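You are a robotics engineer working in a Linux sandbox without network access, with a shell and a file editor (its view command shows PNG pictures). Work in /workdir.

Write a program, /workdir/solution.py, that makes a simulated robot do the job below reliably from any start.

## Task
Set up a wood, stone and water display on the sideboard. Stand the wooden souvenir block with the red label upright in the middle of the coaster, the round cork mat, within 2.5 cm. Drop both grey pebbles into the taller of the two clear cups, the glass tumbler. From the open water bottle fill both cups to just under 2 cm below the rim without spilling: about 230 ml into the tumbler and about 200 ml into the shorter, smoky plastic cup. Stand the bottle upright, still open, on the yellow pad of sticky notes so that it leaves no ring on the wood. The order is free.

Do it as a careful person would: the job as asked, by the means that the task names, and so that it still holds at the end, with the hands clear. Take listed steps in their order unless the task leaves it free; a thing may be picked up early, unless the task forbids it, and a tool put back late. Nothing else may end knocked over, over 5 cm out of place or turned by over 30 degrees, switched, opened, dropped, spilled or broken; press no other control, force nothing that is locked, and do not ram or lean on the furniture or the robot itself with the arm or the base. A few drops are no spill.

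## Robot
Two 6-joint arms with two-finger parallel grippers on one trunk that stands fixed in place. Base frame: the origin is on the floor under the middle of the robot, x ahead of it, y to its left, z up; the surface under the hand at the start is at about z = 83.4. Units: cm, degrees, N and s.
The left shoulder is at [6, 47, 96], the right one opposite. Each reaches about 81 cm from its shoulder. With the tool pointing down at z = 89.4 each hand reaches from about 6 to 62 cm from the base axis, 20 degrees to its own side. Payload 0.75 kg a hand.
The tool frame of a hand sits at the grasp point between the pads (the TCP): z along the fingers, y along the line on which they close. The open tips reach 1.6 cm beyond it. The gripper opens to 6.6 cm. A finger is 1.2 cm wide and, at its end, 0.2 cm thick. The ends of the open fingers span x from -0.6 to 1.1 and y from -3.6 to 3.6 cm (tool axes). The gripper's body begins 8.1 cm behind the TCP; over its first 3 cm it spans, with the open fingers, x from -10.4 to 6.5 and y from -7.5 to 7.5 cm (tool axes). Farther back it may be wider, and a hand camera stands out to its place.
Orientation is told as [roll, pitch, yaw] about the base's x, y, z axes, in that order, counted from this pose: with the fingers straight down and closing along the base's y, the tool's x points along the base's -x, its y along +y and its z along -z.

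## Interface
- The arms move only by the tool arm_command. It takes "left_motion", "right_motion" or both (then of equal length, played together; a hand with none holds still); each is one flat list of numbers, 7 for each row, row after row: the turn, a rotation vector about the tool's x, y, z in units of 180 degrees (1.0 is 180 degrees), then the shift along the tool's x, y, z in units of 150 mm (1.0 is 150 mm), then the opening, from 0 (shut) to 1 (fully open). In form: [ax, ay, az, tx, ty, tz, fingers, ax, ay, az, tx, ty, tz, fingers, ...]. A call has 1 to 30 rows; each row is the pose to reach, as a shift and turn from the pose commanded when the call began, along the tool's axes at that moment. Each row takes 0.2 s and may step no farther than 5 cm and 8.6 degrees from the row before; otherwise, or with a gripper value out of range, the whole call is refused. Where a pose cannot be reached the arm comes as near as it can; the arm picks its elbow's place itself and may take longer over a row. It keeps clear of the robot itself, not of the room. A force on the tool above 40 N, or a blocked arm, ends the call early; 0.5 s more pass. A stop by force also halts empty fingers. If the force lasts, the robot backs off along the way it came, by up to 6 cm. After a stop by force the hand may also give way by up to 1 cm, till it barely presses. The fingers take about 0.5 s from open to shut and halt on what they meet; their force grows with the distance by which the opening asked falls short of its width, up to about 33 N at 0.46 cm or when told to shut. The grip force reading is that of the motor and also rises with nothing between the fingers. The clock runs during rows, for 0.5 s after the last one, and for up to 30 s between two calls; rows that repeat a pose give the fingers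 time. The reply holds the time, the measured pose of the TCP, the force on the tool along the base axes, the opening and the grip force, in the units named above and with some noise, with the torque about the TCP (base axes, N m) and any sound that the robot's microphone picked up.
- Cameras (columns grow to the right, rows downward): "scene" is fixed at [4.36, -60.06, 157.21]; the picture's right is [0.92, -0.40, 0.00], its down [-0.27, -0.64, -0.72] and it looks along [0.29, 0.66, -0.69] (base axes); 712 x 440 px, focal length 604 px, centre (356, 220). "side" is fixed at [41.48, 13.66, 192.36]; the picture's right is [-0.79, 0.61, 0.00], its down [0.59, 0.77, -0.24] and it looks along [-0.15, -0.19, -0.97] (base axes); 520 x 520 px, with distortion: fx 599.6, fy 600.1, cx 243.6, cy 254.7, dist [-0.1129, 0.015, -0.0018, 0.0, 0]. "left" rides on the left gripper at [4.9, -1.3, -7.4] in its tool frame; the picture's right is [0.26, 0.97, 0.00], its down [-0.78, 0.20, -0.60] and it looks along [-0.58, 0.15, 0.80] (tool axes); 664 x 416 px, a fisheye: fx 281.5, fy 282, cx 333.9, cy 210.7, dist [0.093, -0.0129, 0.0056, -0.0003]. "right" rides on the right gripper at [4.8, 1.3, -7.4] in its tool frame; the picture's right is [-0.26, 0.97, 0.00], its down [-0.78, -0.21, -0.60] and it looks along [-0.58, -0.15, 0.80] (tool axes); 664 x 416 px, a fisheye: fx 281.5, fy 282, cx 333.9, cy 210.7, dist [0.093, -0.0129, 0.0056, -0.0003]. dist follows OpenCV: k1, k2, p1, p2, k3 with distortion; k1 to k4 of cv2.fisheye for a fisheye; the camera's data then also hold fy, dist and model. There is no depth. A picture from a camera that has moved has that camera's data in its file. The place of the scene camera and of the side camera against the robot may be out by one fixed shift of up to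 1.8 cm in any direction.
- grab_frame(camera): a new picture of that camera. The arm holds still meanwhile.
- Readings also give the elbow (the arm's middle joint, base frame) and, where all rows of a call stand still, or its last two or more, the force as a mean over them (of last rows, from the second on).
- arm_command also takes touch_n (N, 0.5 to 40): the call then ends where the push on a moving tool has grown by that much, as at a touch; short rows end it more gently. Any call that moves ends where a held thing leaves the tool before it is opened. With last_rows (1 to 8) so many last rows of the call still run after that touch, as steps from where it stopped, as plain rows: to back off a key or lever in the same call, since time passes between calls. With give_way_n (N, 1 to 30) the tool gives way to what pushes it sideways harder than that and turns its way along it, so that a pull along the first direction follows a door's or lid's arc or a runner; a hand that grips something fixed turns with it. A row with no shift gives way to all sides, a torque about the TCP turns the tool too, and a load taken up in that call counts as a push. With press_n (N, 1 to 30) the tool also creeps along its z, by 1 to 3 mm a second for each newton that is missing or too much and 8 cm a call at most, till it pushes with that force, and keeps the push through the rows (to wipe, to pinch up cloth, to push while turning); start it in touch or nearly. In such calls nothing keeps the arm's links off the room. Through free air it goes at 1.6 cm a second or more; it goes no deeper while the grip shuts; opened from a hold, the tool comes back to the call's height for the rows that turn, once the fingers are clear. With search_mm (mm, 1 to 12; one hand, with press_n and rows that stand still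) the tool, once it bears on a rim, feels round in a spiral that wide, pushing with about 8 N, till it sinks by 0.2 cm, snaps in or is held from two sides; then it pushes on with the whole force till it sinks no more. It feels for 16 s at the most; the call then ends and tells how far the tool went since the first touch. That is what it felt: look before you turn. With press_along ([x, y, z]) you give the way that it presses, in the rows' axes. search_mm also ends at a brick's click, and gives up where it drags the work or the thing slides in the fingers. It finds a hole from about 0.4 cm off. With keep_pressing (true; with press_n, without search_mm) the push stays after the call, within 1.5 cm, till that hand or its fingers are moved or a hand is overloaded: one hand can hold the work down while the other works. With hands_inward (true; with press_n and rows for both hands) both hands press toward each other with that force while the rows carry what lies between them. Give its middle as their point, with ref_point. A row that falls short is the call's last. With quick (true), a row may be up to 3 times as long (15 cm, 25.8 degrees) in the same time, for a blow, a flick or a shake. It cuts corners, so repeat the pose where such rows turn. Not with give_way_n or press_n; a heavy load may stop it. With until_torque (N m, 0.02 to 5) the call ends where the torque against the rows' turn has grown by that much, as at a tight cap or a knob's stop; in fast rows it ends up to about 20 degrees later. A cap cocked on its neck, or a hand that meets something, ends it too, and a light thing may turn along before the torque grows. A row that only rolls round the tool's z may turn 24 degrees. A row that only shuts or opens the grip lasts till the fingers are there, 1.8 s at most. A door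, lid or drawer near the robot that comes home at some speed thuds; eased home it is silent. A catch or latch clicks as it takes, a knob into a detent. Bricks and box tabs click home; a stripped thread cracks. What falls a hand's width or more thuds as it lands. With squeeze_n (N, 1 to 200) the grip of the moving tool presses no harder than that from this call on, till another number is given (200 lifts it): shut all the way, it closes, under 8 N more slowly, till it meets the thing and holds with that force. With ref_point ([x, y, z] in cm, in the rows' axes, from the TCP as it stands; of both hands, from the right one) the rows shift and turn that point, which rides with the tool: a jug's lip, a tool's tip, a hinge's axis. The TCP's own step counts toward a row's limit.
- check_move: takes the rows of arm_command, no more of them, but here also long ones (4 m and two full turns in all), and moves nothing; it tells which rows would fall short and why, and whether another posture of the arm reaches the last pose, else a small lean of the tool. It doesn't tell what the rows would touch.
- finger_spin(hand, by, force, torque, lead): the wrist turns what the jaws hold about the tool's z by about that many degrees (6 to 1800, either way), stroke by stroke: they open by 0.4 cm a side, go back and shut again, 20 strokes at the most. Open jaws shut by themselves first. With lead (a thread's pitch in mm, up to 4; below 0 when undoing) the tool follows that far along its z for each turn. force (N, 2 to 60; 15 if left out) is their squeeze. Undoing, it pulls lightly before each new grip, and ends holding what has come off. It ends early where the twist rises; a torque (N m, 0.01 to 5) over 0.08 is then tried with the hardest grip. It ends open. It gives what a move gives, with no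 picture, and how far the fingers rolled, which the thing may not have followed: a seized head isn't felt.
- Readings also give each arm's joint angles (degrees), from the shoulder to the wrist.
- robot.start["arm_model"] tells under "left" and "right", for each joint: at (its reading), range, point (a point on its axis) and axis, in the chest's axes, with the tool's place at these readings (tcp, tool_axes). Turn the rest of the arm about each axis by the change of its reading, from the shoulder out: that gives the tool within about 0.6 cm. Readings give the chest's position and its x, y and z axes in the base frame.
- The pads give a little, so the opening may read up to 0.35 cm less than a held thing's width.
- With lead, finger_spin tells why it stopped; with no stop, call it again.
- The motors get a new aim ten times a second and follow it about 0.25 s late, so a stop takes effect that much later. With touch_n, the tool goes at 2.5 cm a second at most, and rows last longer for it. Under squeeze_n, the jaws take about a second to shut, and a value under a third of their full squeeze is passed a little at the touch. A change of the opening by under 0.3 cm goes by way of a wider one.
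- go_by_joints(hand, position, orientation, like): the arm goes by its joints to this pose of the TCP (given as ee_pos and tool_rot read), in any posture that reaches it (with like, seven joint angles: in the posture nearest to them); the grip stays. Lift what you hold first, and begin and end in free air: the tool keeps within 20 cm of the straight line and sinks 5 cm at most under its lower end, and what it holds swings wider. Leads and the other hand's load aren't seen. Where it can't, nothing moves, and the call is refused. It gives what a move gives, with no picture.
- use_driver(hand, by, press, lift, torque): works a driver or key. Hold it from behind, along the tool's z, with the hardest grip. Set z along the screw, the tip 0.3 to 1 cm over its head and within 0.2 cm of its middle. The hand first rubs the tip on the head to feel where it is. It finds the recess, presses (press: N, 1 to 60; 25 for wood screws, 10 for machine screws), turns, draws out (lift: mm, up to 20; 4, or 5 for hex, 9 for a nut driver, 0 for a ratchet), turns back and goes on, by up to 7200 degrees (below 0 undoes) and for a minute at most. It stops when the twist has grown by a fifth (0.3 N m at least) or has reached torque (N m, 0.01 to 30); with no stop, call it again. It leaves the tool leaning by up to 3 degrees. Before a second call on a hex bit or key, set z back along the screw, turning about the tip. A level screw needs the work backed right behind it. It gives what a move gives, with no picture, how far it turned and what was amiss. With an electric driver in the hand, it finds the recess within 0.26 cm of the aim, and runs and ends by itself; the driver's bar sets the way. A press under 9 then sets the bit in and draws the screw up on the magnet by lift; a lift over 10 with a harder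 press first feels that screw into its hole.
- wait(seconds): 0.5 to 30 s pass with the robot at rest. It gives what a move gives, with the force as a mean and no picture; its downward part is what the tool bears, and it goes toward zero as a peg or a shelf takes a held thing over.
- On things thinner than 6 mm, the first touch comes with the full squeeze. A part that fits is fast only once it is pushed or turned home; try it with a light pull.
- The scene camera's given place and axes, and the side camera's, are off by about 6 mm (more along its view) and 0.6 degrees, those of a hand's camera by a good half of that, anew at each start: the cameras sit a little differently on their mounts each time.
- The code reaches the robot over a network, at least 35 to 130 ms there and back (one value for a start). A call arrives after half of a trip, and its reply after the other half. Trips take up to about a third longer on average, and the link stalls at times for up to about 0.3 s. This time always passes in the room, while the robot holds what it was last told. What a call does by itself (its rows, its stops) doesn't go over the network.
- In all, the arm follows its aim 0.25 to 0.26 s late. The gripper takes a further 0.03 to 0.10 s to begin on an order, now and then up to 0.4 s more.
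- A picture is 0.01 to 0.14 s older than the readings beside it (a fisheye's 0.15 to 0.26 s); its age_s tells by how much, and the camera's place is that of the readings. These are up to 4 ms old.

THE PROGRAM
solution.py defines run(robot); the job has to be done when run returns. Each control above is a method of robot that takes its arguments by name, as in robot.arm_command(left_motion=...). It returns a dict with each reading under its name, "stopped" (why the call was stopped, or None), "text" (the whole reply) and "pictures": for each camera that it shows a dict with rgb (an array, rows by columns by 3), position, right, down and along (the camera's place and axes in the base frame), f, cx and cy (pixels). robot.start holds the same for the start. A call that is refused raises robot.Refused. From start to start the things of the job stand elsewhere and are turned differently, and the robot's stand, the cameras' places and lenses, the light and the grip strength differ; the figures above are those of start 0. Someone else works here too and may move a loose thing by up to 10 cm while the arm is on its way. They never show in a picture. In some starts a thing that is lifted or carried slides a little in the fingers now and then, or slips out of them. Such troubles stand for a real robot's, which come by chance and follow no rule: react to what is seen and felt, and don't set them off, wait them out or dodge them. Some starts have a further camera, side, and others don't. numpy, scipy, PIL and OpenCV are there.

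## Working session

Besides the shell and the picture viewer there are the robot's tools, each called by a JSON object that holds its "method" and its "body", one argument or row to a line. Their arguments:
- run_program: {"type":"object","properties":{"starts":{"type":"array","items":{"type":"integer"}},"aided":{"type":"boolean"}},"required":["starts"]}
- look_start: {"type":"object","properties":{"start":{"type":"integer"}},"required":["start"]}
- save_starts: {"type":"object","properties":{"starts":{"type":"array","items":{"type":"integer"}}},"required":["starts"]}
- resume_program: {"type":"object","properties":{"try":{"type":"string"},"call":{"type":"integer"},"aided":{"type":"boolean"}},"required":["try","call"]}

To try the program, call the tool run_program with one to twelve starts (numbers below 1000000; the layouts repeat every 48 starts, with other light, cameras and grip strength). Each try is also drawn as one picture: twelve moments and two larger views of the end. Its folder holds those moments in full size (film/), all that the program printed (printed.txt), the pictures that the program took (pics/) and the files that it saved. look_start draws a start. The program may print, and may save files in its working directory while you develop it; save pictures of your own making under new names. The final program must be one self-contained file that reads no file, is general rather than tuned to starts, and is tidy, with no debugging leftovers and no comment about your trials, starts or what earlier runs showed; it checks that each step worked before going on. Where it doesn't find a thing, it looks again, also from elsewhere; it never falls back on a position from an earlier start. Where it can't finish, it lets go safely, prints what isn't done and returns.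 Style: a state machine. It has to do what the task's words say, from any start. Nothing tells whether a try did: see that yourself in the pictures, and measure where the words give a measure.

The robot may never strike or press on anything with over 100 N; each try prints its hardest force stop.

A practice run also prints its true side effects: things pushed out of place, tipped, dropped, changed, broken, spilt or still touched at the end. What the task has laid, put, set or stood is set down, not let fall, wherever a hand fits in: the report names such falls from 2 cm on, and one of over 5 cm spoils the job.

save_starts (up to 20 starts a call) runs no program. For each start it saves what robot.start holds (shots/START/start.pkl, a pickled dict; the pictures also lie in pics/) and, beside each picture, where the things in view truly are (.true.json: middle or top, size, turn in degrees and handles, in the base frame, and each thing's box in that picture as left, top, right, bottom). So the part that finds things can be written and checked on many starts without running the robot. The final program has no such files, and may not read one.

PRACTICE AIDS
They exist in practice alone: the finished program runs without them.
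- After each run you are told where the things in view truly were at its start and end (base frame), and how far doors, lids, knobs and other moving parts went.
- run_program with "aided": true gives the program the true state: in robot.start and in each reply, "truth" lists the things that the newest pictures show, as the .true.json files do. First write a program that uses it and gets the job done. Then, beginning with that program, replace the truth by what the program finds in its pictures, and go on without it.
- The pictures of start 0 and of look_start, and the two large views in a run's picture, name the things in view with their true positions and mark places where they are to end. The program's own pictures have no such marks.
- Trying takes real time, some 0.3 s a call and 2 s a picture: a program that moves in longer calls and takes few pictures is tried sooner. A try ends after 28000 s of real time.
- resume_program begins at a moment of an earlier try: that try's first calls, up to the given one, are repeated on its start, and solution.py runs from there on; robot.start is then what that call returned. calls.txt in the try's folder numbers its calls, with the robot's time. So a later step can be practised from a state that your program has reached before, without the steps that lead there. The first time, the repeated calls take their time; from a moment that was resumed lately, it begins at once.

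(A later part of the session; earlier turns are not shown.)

View /workdir/runs/011_start107/film.png

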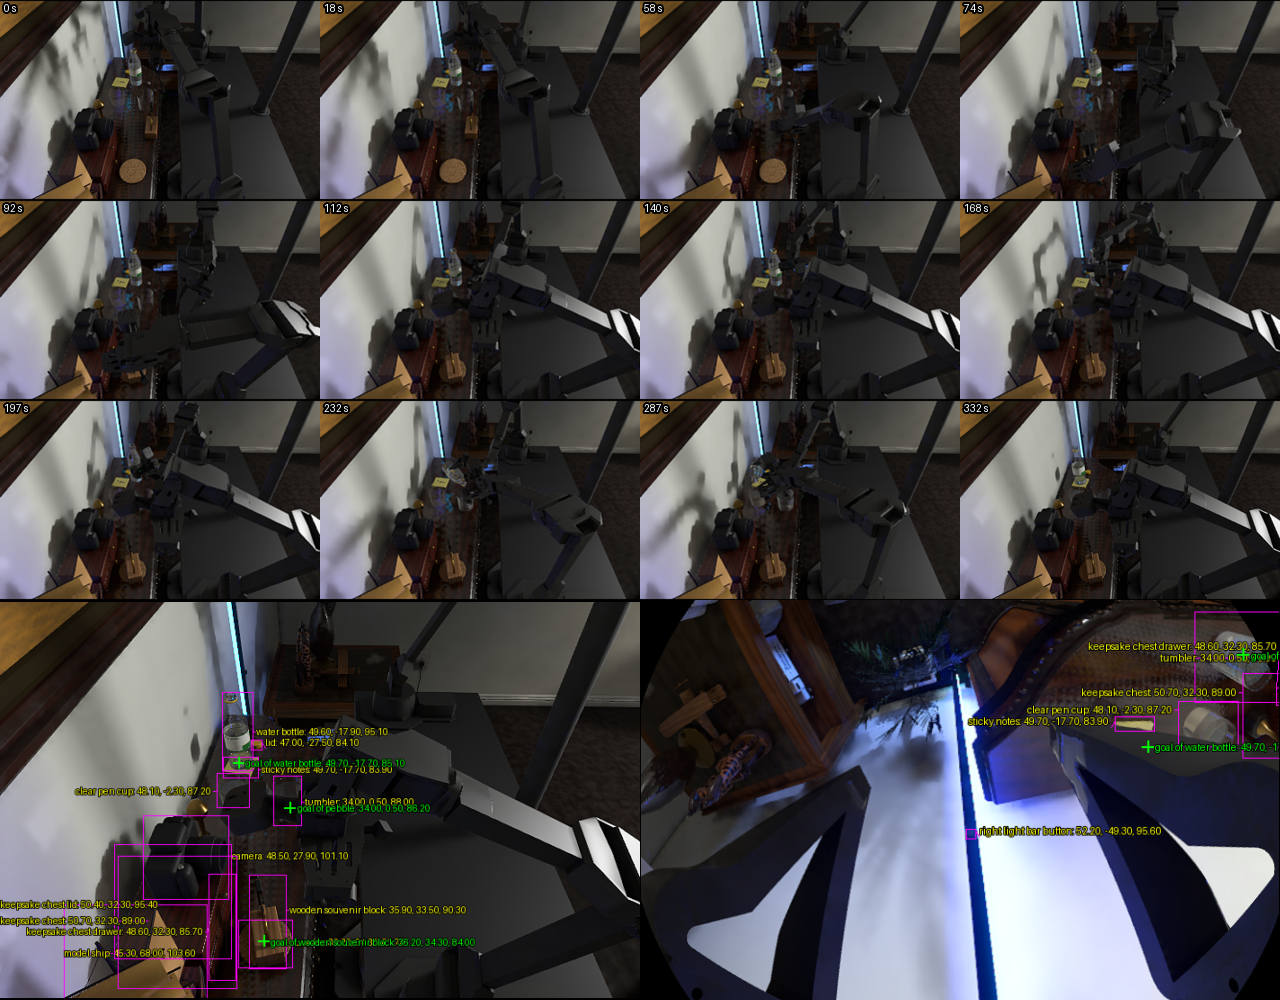

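```bash
cd /workdir; cat dev/t29.py; cat dev/t28.py; cat dev/lib.py | tail -50; cat src/80_water.py
```

```text
# (r,h) maps of ring edge strength in a pour picture
exec(open('/workdir/dev/t27.py').read().split("if __name__")[0])
ims=[];lab=[]
for a in sys.argv[1:]:
    d,name,vs=a.split(':'); R=Run(d); P=[p for p in pours(R) if p['name']==name][0]
    v0=R.view(P['view']); cam=v0.within(P['origin'],P['axes']).camera
    for i in map(int,vs.split(',')):
        v=R.view(i); H=np.arange(RIMS[name][0]+.5,-.5,-.025); Rr=np.arange(2.6,4.3,.025)
        A=np.radians(heading_of(cam.place)+np.arange(0,360,4.)); out=[]
        for sel in (np.cos(A-A[0])>-2,np.cos(A-A[0])>0):
            a=A[sel]; pts=np.stack(np.broadcast_arrays(Rr[None,:,None]*np.cos(a),Rr[None,:,None]*np.sin(a),TABLE+H[:,None,None]),-1); tan=np.c_[-np.sin(a),np.cos(a),0*a]
            uv,n=cam.outline(pts,tan); s=edge_agreement(edge_field(v.tensor,1.0,.012),uv,n).mean(2); out.append(s)
            S=s.copy(); pk=[]
            for k in range(4):
                j=np.unravel_index(S.argmax(),S.shape); pk.append('h%.2f r%.2f (%.2f)'%(H[j[0]],Rr[j[1]],S[j])); S[max(0,j[0]-25):j[0]+25]=-1
            print(d,name,i,pk)
        im=cv2.applyColorMap(np.clip(np.hstack(out)*280,0,255).astype(np.uint8),cv2.COLORMAP_JET); im=cv2.resize(im,None,fx=1.5,fy=1.5); im=np.pad(im,((0,620-len(im)),(0,0),(0,0)))
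        for h in range(10): cv2.putText(im,str(h),(0,int((H[0]-h)*60)+4),0,.4,(255,255,255),1)
        ims.append(im); lab.append('%s %d'%(d[9:],i))
if os.path.exists('v/a.png'): os.remove('v/a.png')
mont(ims,len(ims),'v/a.png',lab)
# crops of a pour: t28.py cols run:name:views
exec(open('/workdir/dev/t27.py').read().split("if __name__")[0])
ims=[];lab=[]
for a in sys.argv[2:]:
    d,name,vs=a.split(':'); R=Run(d); P=[p for p in pours(R) if p['name']==name][0]
    v0=R.view(P['view']); cam=v0.within(P['origin'],P['axes']).camera
    c=cam.pixels(on_table([0,0],6.0)); r=int(9*282/np.linalg.norm(cam.place-on_table([0,0],5)))
    for i in map(int,vs.split(',')):
        im=cv2.getRectSubPix(R.view(i).rgb[:,:,::-1].copy(),(int(1.5*r),2*r),tuple(c)); im=cv2.resize(im,(330,440),interpolation=cv2.INTER_CUBIC)
        ims.append(np.clip(255*(im/np.percentile(im,99.5))**.8,0,255).astype(np.uint8)); lab.append('%s v%d'%(d[4:],i))
if os.path.exists('v/a.png'): os.remove('v/a.png')
mont(ims,int(sys.argv[1]),'v/a.png',lab)
def ortho(V,P,stat=np.nanmedian):
    import warnings; warnings.simplefilter('ignore'); S=[]
    for v in V:
        uv=v.camera.pixels(P); im=sample(v.rgb[:,:,::-1].astype(np.float32),uv); im[~v.shows(uv)|(np.linalg.norm(P-v.camera.place,axis=-1)>60)]=np.nan; S.append(im)
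    return np.nan_to_num(stat(S,0)).astype(np.uint8)
def cached_views(s):
    V=[]
    for side,j,md,rgb,mask,p,a,tag in pickle.load(open(f'/workdir/v/views{s}.pkl','rb')):
        m=Camera.__new__(Camera); m.__dict__.update(md); v=View(side,j,m,rgb,mask); v.camera=v.camera.posed(p,a); v.tag=tag
        v.tool=a@m.axes.T; v.tcp=p-v.tool@m.place; V.append(v)
    return V
LAY=pickle.load(open('/workdir/v/layouts.pkl','rb'))
def ticks(im,k,r0,c0,step=1):
    im=np.ascontiguousarray(im)
    for i in np.arange(r0%(k*step),im.shape[0],k*step):
        for j in np.arange(c0%(k*step),im.shape[1],k*step):
            cv2.circle(im,(int(j),int(i)),1+(i==r0 or j==c0),(0,255,0),-1) if (i==r0 or j==c0 or ((i-r0)%(5*k)==0 and (j-c0)%(5*k)==0)) else im.__setitem__((int(i),int(j)),(0,255,0))
    return im
def true_places(s):
    l=LAY[s%48]; P={n:np.r_[l[n],0] for n in('coaster','tumbler','cup','bottle','pad','lid','chest') if np.isfinite(l[n]).all()}
    P['block']=np.r_[l['block']+[0,.9],0]; P['pad'][2]=np.radians(l['padyaw']); P['trophy']=np.r_[l['chest']+[-.7,-15.7],0]; P['wall']=np.array([l['chest'][0]+8.3,0,0])
    for i,p in enumerate(l['pebbles']): P[f'pebble {i+1}']=np.r_[p[0],0]
    return P
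def wo(P,*n): return {k:v for k,v in P.items() if k not in n}
TRUE_NAMES = {'block': 'wooden souvenir block', 'bottle': 'water bottle', 'cup': 'clear pen cup', 'pad': 'sticky notes', 'trophy': 'brass trophy', 'chest': 'keepsake chest'}
class Run:
    def __init__(s,d):
        s.d=d=glob.glob('/workdir/runs/'+d)[0]; s.log=pickle.load(open(d+'/log.pkl','rb')); s.recs=s.log['views']; s.start=int(d.split('start')[1]); s.name=d.split('/')[-1]
        s.files=[f for f in sorted(glob.glob(d+'/pics/*.png')) if not os.path.basename(f).startswith('000')]; s.events=s.log['events']
    def view(s,i):
        r=s.recs[i]; f=s.files[r['pic']] if r['pic']>=0 else s.d+'/pics/000_%s.png'%r['side']
        m=Camera.__new__(Camera); m.__dict__.update(r['mount'])
        v=View(r['side'],r['joints'],m,np.ascontiguousarray(cv2.imread(f)[:,:,::-1]),finger_mask(m,r['width'],4)); v.locate(r['offsets']); v.rec=r; v.number=i
        if 'place' in r: v.camera=v.camera.posed(r['place'],r['axes']); v.tool=r['axes']@m.axes.T; v.tcp=r['place']-v.tool@m.place
        return v
    def survey(s): return [s.view(i) for i,r in enumerate(s.recs) if 'place' in r]
def true_frame(v,name,near=None):
    c=[t for t in v.rec['truth'] or [] if t['name']==TRUE_NAMES.get(name,kind_of(name)) and 'centre' in t]
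    if not c: return None
    near=v.rec['places'].get(name,c[0]['centre']) if near is None else near
    t=min(c,key=lambda t:flat_distance(t['centre'],near)); p=np.array(t['centre'][:2]+[t['foot_top_z'][0]],float); a=about(2,np.radians(t['yaw']+90*(name=='block')))
    if name=='block': p+=a@[0,.9,0]
    return p,a
def overlay(v,name=None,frame=None,im=None,col=(0,255,0),k=1):
    if im is None:
        im=(255*(v.rgb[:,:,::-1]/255.)**.75).astype(np.uint8); im=cv2.resize(im,None,fx=k,fy=k,interpolation=cv2.INTER_CUBIC)
    if name and frame:
        cam=v.within(*frame).camera; P,T,seen=SHAPES[kind_of(name)].contours(np.zeros((1,3)),cam.place); uv=cam.pixels(P[0][seen[0]])
        for p in uv[v.shows(uv)]: cv2.circle(im,tuple(int((c+.5)*k) for c in p),1,col,-1)
    return im
# ---------------------------------------------------------------- water

# Each cup's inside: the height and radius of its bottom and of its rim.
INSIDES = {"tumbler": ((1.35, 3.38), (TUMBLER_RIM[0], 3.72)), "cup": ((0.4, 3.35), (CUP_RIM[0], 3.65))}
FREEBOARD, MENISCUS = 1.85, 0.25
TILT_RANGE = (40, 121)
# Shallow water cannot be told from a cup's bottom, so it scores between a clear ring and none.
SHALLOW_SCORE = 0.27


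def inner_radius(name, heights):
    return np.interp(heights, *zip(*INSIDES[name]))


def volume_at(name, level):
    (bottom, low), high = INSIDES[name][0], inner_radius(name, level)
    return np.pi * (level - bottom) * (low * low + low * high + high * high) / 3


def level_of(name, volume):
    heights = np.linspace(INSIDES[name][0][0], INSIDES[name][1][0], 50)
    return np.interp(volume, volume_at(name, heights), heights)


def head_table():
    """How high the water stands over the bottle's lip, by degrees of tilt (rows) and ml of content (columns)."""
    cells = grid(span(3.0, 0.2), span(3.0, 0.2), np.arange(0.3, BOTTLE_HEIGHT, 0.2))
    cells = cells[np.hypot(cells[:, 0], cells[:, 1]) < np.interp(cells[:, 2], [13.3, 19.3], [3.08, 1.1])]
    along, across = cells[:, 2] - BOTTLE_HEIGHT, cells[:, 0] - 1.1
    return np.array([np.sort(along * np.cos(tilt) - across * np.sin(tilt))[::125]
                     for tilt in np.radians(np.arange(*TILT_RANGE))], np.float32)


class Water:
    """Many guesses at how the bottle empties into the cups, weighed by the levels that the pictures show.

    A guess has the bottle's content, the error of its tilt, the ease of its outflow and what each cup has got.
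    """

    def __init__(self, count=4000):
        self.heads, self.chance, self.count = head_table(), np.random.default_rng(0), count
        self.content = self.chance.uniform(470, self.heads.shape[1] - 1, count)
        self.bias = self.scatter(1.0)
        self.ease = 22 * np.exp(self.chance.normal(0, 0.3, count))
        self.poured = {name: np.zeros(count) for name in INSIDES}

    def scatter(self, size):
        """Mostly small changes, and a few large ones."""
        return size * self.chance.standard_t(3, self.count).clip(-8, 8)

    def doubt_tilt(self):
        self.bias = 0.5 * self.bias + self.scatter(1.2)

    def flows(self, tilt):
        rows = np.clip(tilt + self.bias, TILT_RANGE[0], TILT_RANGE[1] - 1) - TILT_RANGE[0]
        columns = np.clip(self.content, 0, self.heads.shape[1] - 1)
        return self.ease * np.maximum(sample(self.heads, np.c_[columns, rows]), 0) ** 1.5

    def run(self, name, tilts, seconds):
        """Let time pass, toward the end of which the tilt goes from one value to another."""
        ramp = seconds - 0.25 - np.array([0.25 + abs(tilts[1] - tilts[0]) / 35, 0])
        for moment in np.arange(0.05, seconds, 0.1):
            out = np.minimum(0.1 * self.flows(np.interp(moment, ramp, tilts)), self.content)
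            self.content -= out
            self.poured[name] += out

    def weigh(self, name, levels, scores, calm):
        """Keep the guesses whose level a picture bears out. A calm surface tells more than a ruffled one."""
        blurred = self.poured[name] + self.scatter(6.0 if calm else 2.5)
        weights = np.exp((24 if calm else 12) * np.interp(level_of(name, blurred), levels, scores))
        kept = self.chance.choice(self.count, self.count, p=weights / weights.sum())
        self.poured = {cup: poured[kept] for cup, poured in self.poured.items()}
        self.poured[name] = blurred[kept].clip(0)
        self.content = self.content[kept] + self.scatter(1.0)
        self.bias = self.bias[kept] + self.scatter(0.25)
        self.ease = self.ease[kept] * np.exp(self.scatter(0.04))

    def running(self, name):
        """Whether enough may have run into a cup to be seen."""
        return np.quantile(self.poured[name], 0.85) > 20

    def missing(self, name):
        return volume_at(name, RIMS[name][0] - FREEBOARD) - float(np.median(self.poured[name]))

    def tilt_for(self, flow):
        """The least tilt at which about so many ml a second would run."""
        tilts = np.arange(POUR_TILTS[0], POUR_TILTS[-1], 0.25)
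        flows = np.array([self.flows(tilt)[:400].mean() for tilt in tilts])
        return float(tilts[np.argmax(flows >= flow)] if flows.max() >= flow else tilts[-1])


class Gauge:
    """Reads a cup's level in the pictures of a camera that stands still: a ring that is there, is new and has moved."""

    def __init__(self, name, view, origin, axes):
        camera = view.within(origin, axes).camera
        self.levels = np.arange(INSIDES[name][0][0] - 0.3, RIMS[name][0] - 0.6, 0.05)
        points, tangents = circle(1.0, 0.0, 90)
        radii = inner_radius(name, self.levels) - MENISCUS
        self.rings = camera.outline(points * radii[:, None, None] + (TABLE + self.levels)[:, None, None] * UP, tangents)
        self.rim = camera.outline(points * (RIMS[name][1] - 0.08) + (TABLE + RIMS[name][0]) * UP, tangents)
        near = cv2.circle(np.zeros_like(view.mask), camera.pixels(on_table([0, 0], 5)).astype(int).tolist(), 150, 1, -1)
        self.grey = view.grey
        self.spots = cv2.goodFeaturesToTrack(self.grey, 200, 0.01, 6, mask=near * view.mask)
        self.first = self.last = log_colours(view.rgb)

    def steadied(self, view):
        """A picture, laid on the first one."""
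        spots = cv2.calcOpticalFlowPyrLK(self.grey, view.grey, self.spots, None, winSize=(15, 15))[0]
        warp = cv2.estimateAffinePartial2D(spots, self.spots, ransacReprojThreshold=0.7)[0]
        return view.rgb if warp is None else cv2.warpAffine(view.rgb, warp, view.mask.shape[::-1], flags=cv2.INTER_CUBIC)

    def scores(self, view):
        """For each level, counted from where the rim shows, how well a picture bears it out."""
        now = log_colours(self.steadied(view))
        fields = [edge_field(edge_tensor(now - earlier), 1.0, 0.008) for earlier in (0.0, self.first, self.last)]
        self.last = now
        shifts = grid(span(5, 0.25), span(5, 0.25))
        at_rim = edge_agreement(fields[0], self.rim[0] + shifts[:, None], self.rim[1]).mean(1)
        shift = shifts[np.argmax(at_rim - 0.002 * (shifts ** 2).sum(1))]
        field = np.average(fields, axis=0, weights=(2, 1, 1)).astype(np.float32)
        scores = edge_agreement(field, self.rings[0] + shift, self.rings[1]).mean(1)
        return np.where(self.levels > self.levels[0] + 1.0, scores, SHALLOW_SCORE)
```

```bash
cd /workdir; rm -f v/a.png; python dev/t29.py 011_start104:tumbler:36 011_start104:cup:47 011_start105:tumbler:42 011_start105:cup:54 011_start107:tumbler:36 011_start107:cup:49; python dev/t28.py 6 011_start104:tumbler:36 011_start104:cup:47 011_start105:tumbler:42 011_start105:cup:54 011_start107:tumbler:36 011_start107:cup:49 011_start104:tumbler:29,31,33,35 011_start107:tumbler:30,35
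```

```text
011_start104 tumbler 36 ['h9.55 r3.85 (0.75)', 'h7.87 r3.80 (0.48)', 'h0.30 r2.60 (0.45)', 'h8.52 r2.72 (0.43)']
011_start104 tumbler 36 ['h1.62 r3.57 (0.80)', 'h9.37 r3.75 (0.80)', 'h0.80 r2.90 (0.73)', 'h8.05 r3.97 (0.70)']
011_start104 cup 47 ['h5.27 r3.27 (0.82)', 'h0.72 r3.72 (0.53)', 'h-0.48 r2.60 (0.53)', 'h7.25 r3.55 (0.45)']
011_start104 cup 47 ['h4.97 r3.00 (0.83)', 'h0.55 r3.65 (0.83)', 'h-0.23 r2.77 (0.80)', 'h5.62 r3.62 (0.75)']
011_start105 tumbler 42 ['h9.52 r3.85 (0.65)', 'h7.62 r3.52 (0.55)', 'h1.17 r2.92 (0.40)', 'h1.82 r3.67 (0.25)']
011_start105 tumbler 42 ['h9.50 r3.85 (0.72)', 'h1.82 r3.72 (0.71)', 'h7.67 r3.60 (0.67)', 'h0.95 r2.72 (0.58)']
011_start105 cup 54 ['h4.87 r3.27 (0.74)', 'h6.90 r3.65 (0.46)', 'h-0.48 r2.97 (0.45)', 'h2.27 r2.97 (0.41)']
011_start105 cup 54 ['h0.15 r3.72 (0.83)', 'h4.75 r3.17 (0.80)', 'h-0.48 r2.97 (0.74)', 'h6.72 r3.05 (0.65)']
011_start107 tumbler 36 ['h9.50 r3.82 (0.66)', 'h7.97 r3.72 (0.58)', 'h0.40 r2.60 (0.53)', 'h1.95 r3.70 (0.51)']
011_start107 tumbler 36 ['h1.37 r3.30 (0.87)', 'h2.02 r3.70 (0.83)', 'h0.75 r3.00 (0.79)', 'h8.35 r4.02 (0.75)']
011_start107 cup 49 ['h0.87 r3.52 (0.58)', 'h6.75 r2.60 (0.55)', 'h6.07 r3.60 (0.55)', 'h-0.23 r2.60 (0.53)']
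011_start107 cup 49 ['h0.62 r3.37 (0.90)', 'h1.27 r3.67 (0.75)', 'h-0.00 r2.97 (0.74)', 'h5.32 r2.62 (0.62)']
```

View /workdir/v/a.png

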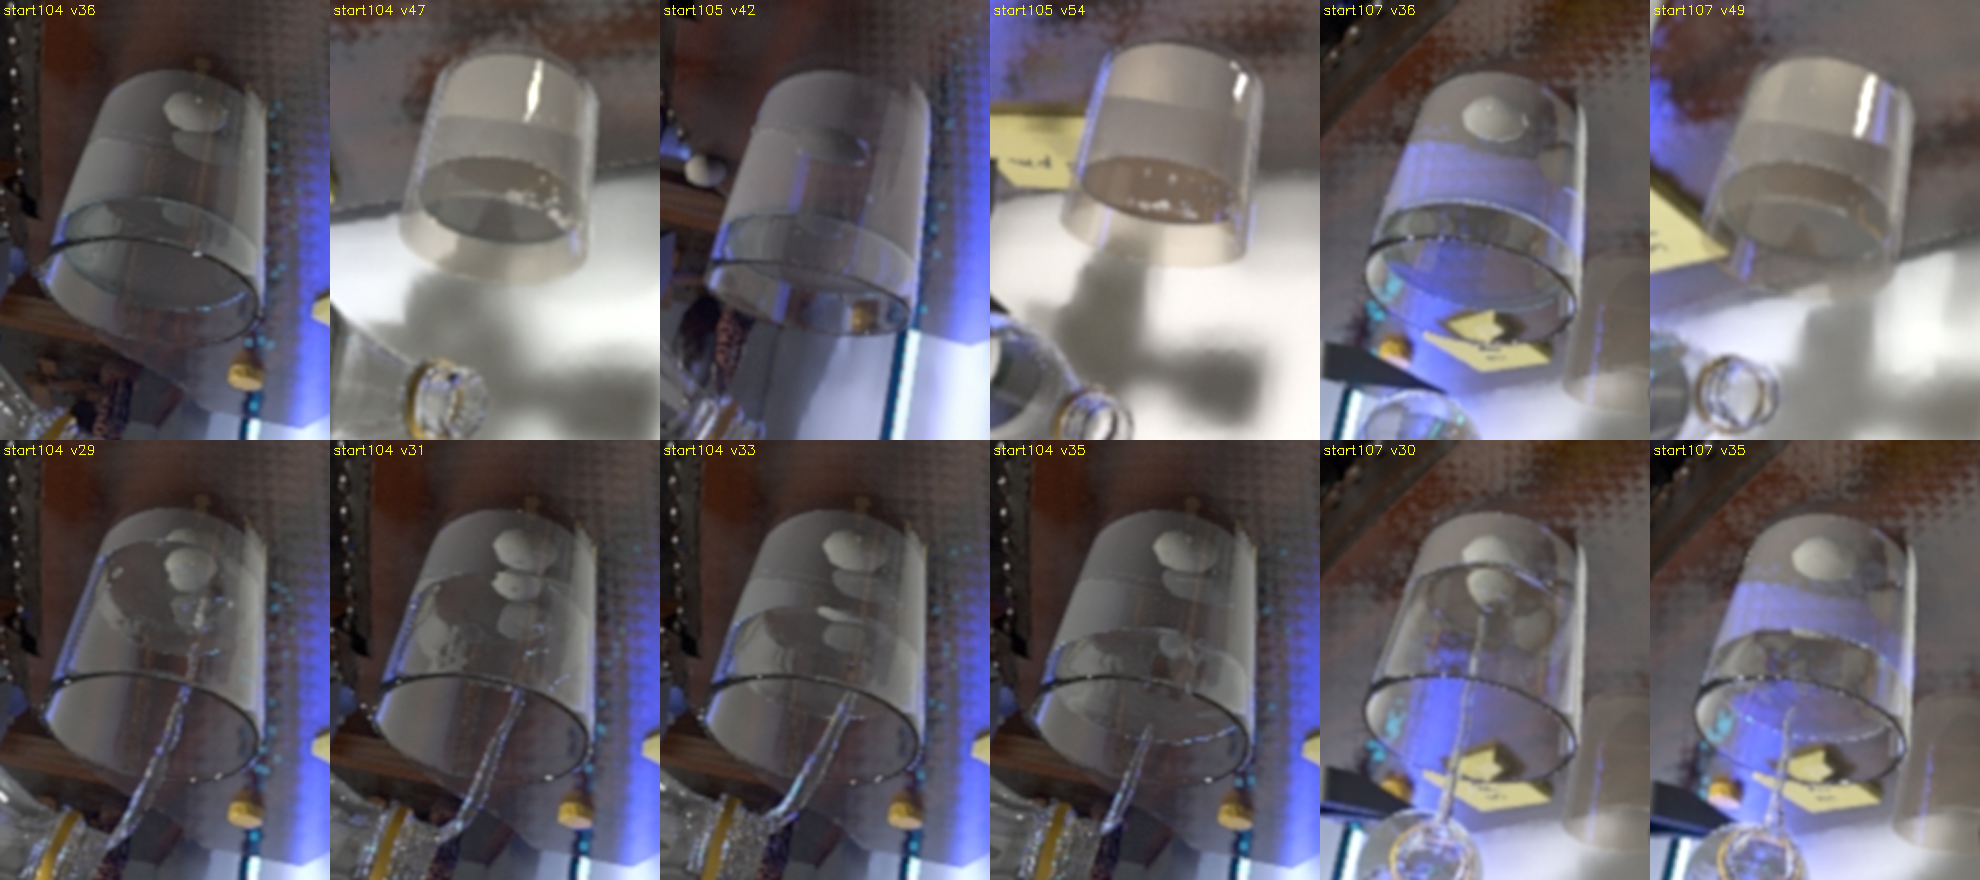

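```bash
cd /workdir; cat dev/t37.py; cat src/70_choose.py
```

```text
exec(open('/workdir/dev/lib.py').read())
ims=[];lab=[]
for dd in sorted(glob.glob('runs/'+sys.argv[1])):
    R=Run(dd[5:])
    for i,r in enumerate(R.recs):
        if r['state']!='drop_pebble': continue
        v=R.view(i); S=Scene(); S.places={k:p.copy() for k,p in r['places'].items()}; fr=S.spot('tumbler',v)
        if not fr: print('no tumbler'); continue
        w=v.within(fr[0]+1.35*UP,fr[1]); P=grid(span(2.6,.2),span(2.6,.2)); P=P[np.hypot(*P.T)<2.6]
        poses=np.c_[P,0*P[:,0]]; sc=SHAPES['pebble'].likeness([w],poses,.12); pk=peaks(poses,sc,1.6,3)
        print(R.name,i,r['task'],'held' if r['loads']['right'][0] else 'after',[(round(SHAPES['pebble'].likeness([w],p[None],.12)[0],2),p[:2]) for p in pk])
        c=w.camera.pixels(on_table([0,0],2)); ims.append(cv2.resize(cv2.getRectSubPix(overlay(v),(160,160),tuple(c)),None,fx=2,fy=2)); lab.append('%s %d'%(R.name[4:],i))
if os.path.exists('v/a.png'): os.remove('v/a.png')
mont(ims,4,'v/a.png',lab)
# ---------------------------------------------------------------- choosing poses

GRASP_HEIGHT, CONE_HEIGHT = 10.0, 16.8
STAND_OFF, PEBBLE_OPENING = 8.0, 4.6
POUR_TILTS = np.array([45.0, 60.0, 70.0, 80.0, 90.0, 102.0])
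BLOCK_ANCHOR = np.array([0.0, -0.4, 0.0])
RIMS = {"tumbler": TUMBLER_RIM, "cup": CUP_RIM}


class Choice:
    """The cheapest of some candidates, each a row of tool poses, with the values that describe it."""

    def __init__(self, body, obstacles, places, axes, liking, values, bends=(1, -1), near=None):
        rated = [rate(body, obstacles, places, axes, bend) for bend in bends]
        self.costs = np.array([costs for _, costs in rated]) + liking
        if near is not None:
            self.costs += np.array([0.25 * np.linalg.norm(joints[:, 0] - near, axis=1) for joints, _ in rated])
        which, index = np.unravel_index(np.argmin(self.costs), self.costs.shape)
        self.cost, self.values = float(self.costs[which, index]), values[index]
        self.joints, self.places = rated[which][0][index], places[index]
        self.axes = np.broadcast_to(axes, places.shape + (3,))[index]

    def or_trouble(self, what):
        if self.cost > 100:
            raise Trouble(f"no room to {what}")
        return self


def backed_off(places, axes, *backs):
    """Rows of places that lie so far back along the tool."""
    return places[..., None, :] - np.array(backs)[:, None] * axes[..., None, :, 2]


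def viewpoint(hand, name, places, balls, dips, ranges, avoid=(), vague=None):
    """A pose from which a hand's camera has a free sight of a thing, far from the places to avoid."""
    centre = on_table(places[name]) + SHAPES[kind_of(name)].middle
    values = grid(np.arange(-150, 151, 7.5), dips, ranges)
    axes = tool_axes(values[:, 0], values[:, 1])
    tcp = centre - axes @ hand.mount.place - values[:, 2:] * (axes @ hand.mount.rays(hand.mount.centre - [0, 95]))
    eyes = tcp + axes @ hand.mount.place
    radius = FOOTPRINTS[kind_of(name)]
    marks = np.vstack([centre + dots(radius, 0, 6), on_table(places[name], 1.5) + dots(radius, 0, 6)])
    share = np.linspace(0.12, 0.95, 16)[:, None, None, None]
    others = Obstacles({other: pose for other, pose in places.items() if other != name}, balls)
    hidden = np.clip(0.5 - others.distance(marks + (eyes[:, None] - marks) * share).min(0), 0, 1).mean(1)
    liking = 14 * hidden + 0.12 * (values[:, 2] - ranges[0]) + 0.06 * np.abs(values[:, 1] - dips[0])
    for eye in avoid:
        liking += 6 * np.exp(-(np.linalg.norm(eyes - eye, axis=1) / 12) ** 2)
    return Choice(Body(hand.side, FULL_OPENING), Obstacles(places, balls + [0, 0, 0, 3.0], vague), tcp[:, None],
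                  axes[:, None], liking, values, near=hand.joints)


def block_grasps(pose):
    """Tool poses across the block's base or its headstock, with the width that the fingers meet and a cost."""
    grasps = [((0, y, 2.5), dip, 0, 5.0, 0.3 * y + 0.02 * abs(dip - 55)) for y in (1.0, 2.5) for dip in (35, 45, 55, 65)]
    grasps += [((0, HEADSTOCK_Y, 10.8), dip, roll, 1.0, 3.0) for dip in range(30, 151, 15) for roll in (0, 180)]
    spots, dips, rolls, widths, liking = (np.array(column, float) for column in zip(*grasps))
    spin = about(2, pose[2])
    return on_table(pose) + spots @ spin.T, spin @ tool_axes(-90.0, dips, rolls), widths, liking


def block_set_down(hand, grip, spot, yaw, obstacles, bends):
    """How to turn the block so that the hand can stand it on a spot and leave."""
    yaws = yaw + np.radians(np.arange(-90, 91, 15.0))
    spins = about(2, yaws)
    axes = spins @ grip[1].T
    tcp = spot - spins @ BLOCK_ANCHOR - axes @ grip[0]
    body = Body(hand.side, FULL_OPENING, placed_balls("block", *grip))
    places = np.concatenate([tcp[:, None], backed_off(tcp + UP, axes, STAND_OFF)], 1)
    return Choice(body, obstacles, places, axes[:, None], 1.2 * np.abs(yaws - yaw), yaws, bends)


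def block_pick(hand, pose, spot, obstacles):
    """The grasp that suits both the block's place and the spot where it is to stand."""
    places, axes, _, liking = block_grasps(pose)
    corners = on_table(pose) + border(level_corners(2.5, 5, 4)) @ about(2, pose[2]).T
    past_fingers = finger_mask(hand.mount, FULL_OPENING, 4)
    liking += [10 * (1 - sample(past_fingers, hand.mount.carried(tcp - STAND_OFF * tool[:, 2], tool).pixels(corners)).mean())
               for tcp, tool in zip(places, axes)]
    choices = []
    for bend in (1, -1):
        later = [block_set_down(hand, (tool.T @ (on_table(pose) - tcp), tool.T @ about(2, pose[2])), spot, pose[2],
                                obstacles, (bend,)).cost for tcp, tool in zip(places, axes)]
        rows = np.concatenate([backed_off(places, axes, STAND_OFF, STAND_OFF / 2, 0), places[:, None] + 2.5 * UP], 1)
        choices.append(Choice(Body(hand.side, FULL_OPENING), obstacles, rows, axes[:, None], liking + later,
                              np.arange(len(places)), (bend,), hand.joints))
    return min(choices, key=lambda choice: choice.cost)


def pebble_pick(hand, pose, obstacles):
    values = grid(np.arange(-180, 180, 7.5), [90.0, 80.0, 70.0, 60.0, 50.0, 42.0], [0.0, 180.0])
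    axes = tool_axes(*values.T)
    tcp = on_table(pose, 0.6) - axes @ [0.45, 0, 1.0] + 0.2 * UP
    liking = 0.05 * (90 - values[:, 1]) + (values[:, 2] > 0)
    return Choice(Body(hand.side, PEBBLE_OPENING), obstacles, backed_off(tcp, axes, STAND_OFF, STAND_OFF / 2, 0),
                  axes[:, None], liking, values, near=hand.joints)


def pebble_drop(hand, pose, obstacles):
    values = grid(np.arange(-180, 180, 15.0), [90.0, 80.0, 70.0])
    axes = tool_axes(*values.T)
    tcp = on_table(pose, TUMBLER_RIM[0] - 0.8) - axes @ [0.45, 0, 0]
    return Choice(Body(hand.side, 3.0), obstacles, backed_off(tcp, axes, STAND_OFF, STAND_OFF / 2, 0), axes[:, None],
                  0.05 * (90 - values[:, 1]), values, (hand.bend,), hand.joints)


def bottle_grip(dip):
    """How the bottle is meant to sit in the fingers."""
    axes = tool_axes(0.0, dip).T
    return axes @ (-GRASP_HEIGHT * UP), axes


def bottle_stand(grip, spot, obstacles, bend):
    """Tool poses at a bottle that stands on a spot: round its body, round its cone, and standing off."""
    yaws = np.radians(np.arange(-60, 121, 5.0))
    axes = about(2, yaws) @ grip[1].T
    tcp = spot - axes @ grip[0]
    cone = tcp + (CONE_HEIGHT - GRASP_HEIGHT) * UP
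    back = cone - STAND_OFF * unit(axes[:, :, 2] * [1, 1, 0])
    return Choice(Body("right", FULL_OPENING), obstacles, np.stack([tcp, cone, back], 1), axes[:, None], 0.0, yaws, (bend,))


def pouring_poses(grip, name, pose, values, tilts):
    """Tool poses that hold the bottle's lip over a cup. Values: the way of the pour, the hand's turn, extra height."""
    way, swivel, extra = (values[..., k, None] for k in range(3))
    tilt, way = np.radians(tilts), np.radians(way)
    toward = np.stack([np.cos(way), np.sin(way), 0 * way], -1)
    tipping = np.cross(UP, toward) * tilt[:, None]
    bottle = turn(tipping.reshape(-1, 3)).reshape(tipping.shape + (3,)) @ about(2, way + np.radians(swivel))
    height = extra + np.maximum(RIMS[name][0] + 3.2 + 3.8 * np.maximum(np.cos(tilt), 0),
                                BOTTLE_HEIGHT * np.cos(tilt) + 3.2 * np.sin(tilt) + 2.2)
    mouth = on_table(pose) + height[..., None] * UP - toward * (1.1 + MOUTH_RADIUS * np.cos(tilt))[:, None]
    axes = bottle @ grip[1].T
    return mouth - BOTTLE_HEIGHT * bottle[..., 2] - axes @ grip[0], axes


def pour_choice(grip, name, pose, obstacles, bend, avoid=()):
    """From where to pour into a cup. The bottle is tipped mostly by rolling the hand, which the pads hold best."""
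    values = grid(np.arange(-180, 180, 7.5), [-115, -102, -90, -78, -65, -52, 52, 65, 78, 90, 102], [0.0, 1.2, 2.5, 4.0])
    places, axes = pouring_poses(grip, name, pose, values, POUR_TILTS)
    body = Body("right", 6.0, placed_balls("bottle", *grip))
    liking = 0.5 * values[:, 2] + ((np.abs(values[:, 1]) - 90) / 22) ** 2
    for way in avoid:
        liking += 200 * (np.abs((values[:, 0] - way + 180) % 360 - 180) < 20)
    return Choice(body, obstacles, places, axes, liking, values, (bend,))
```

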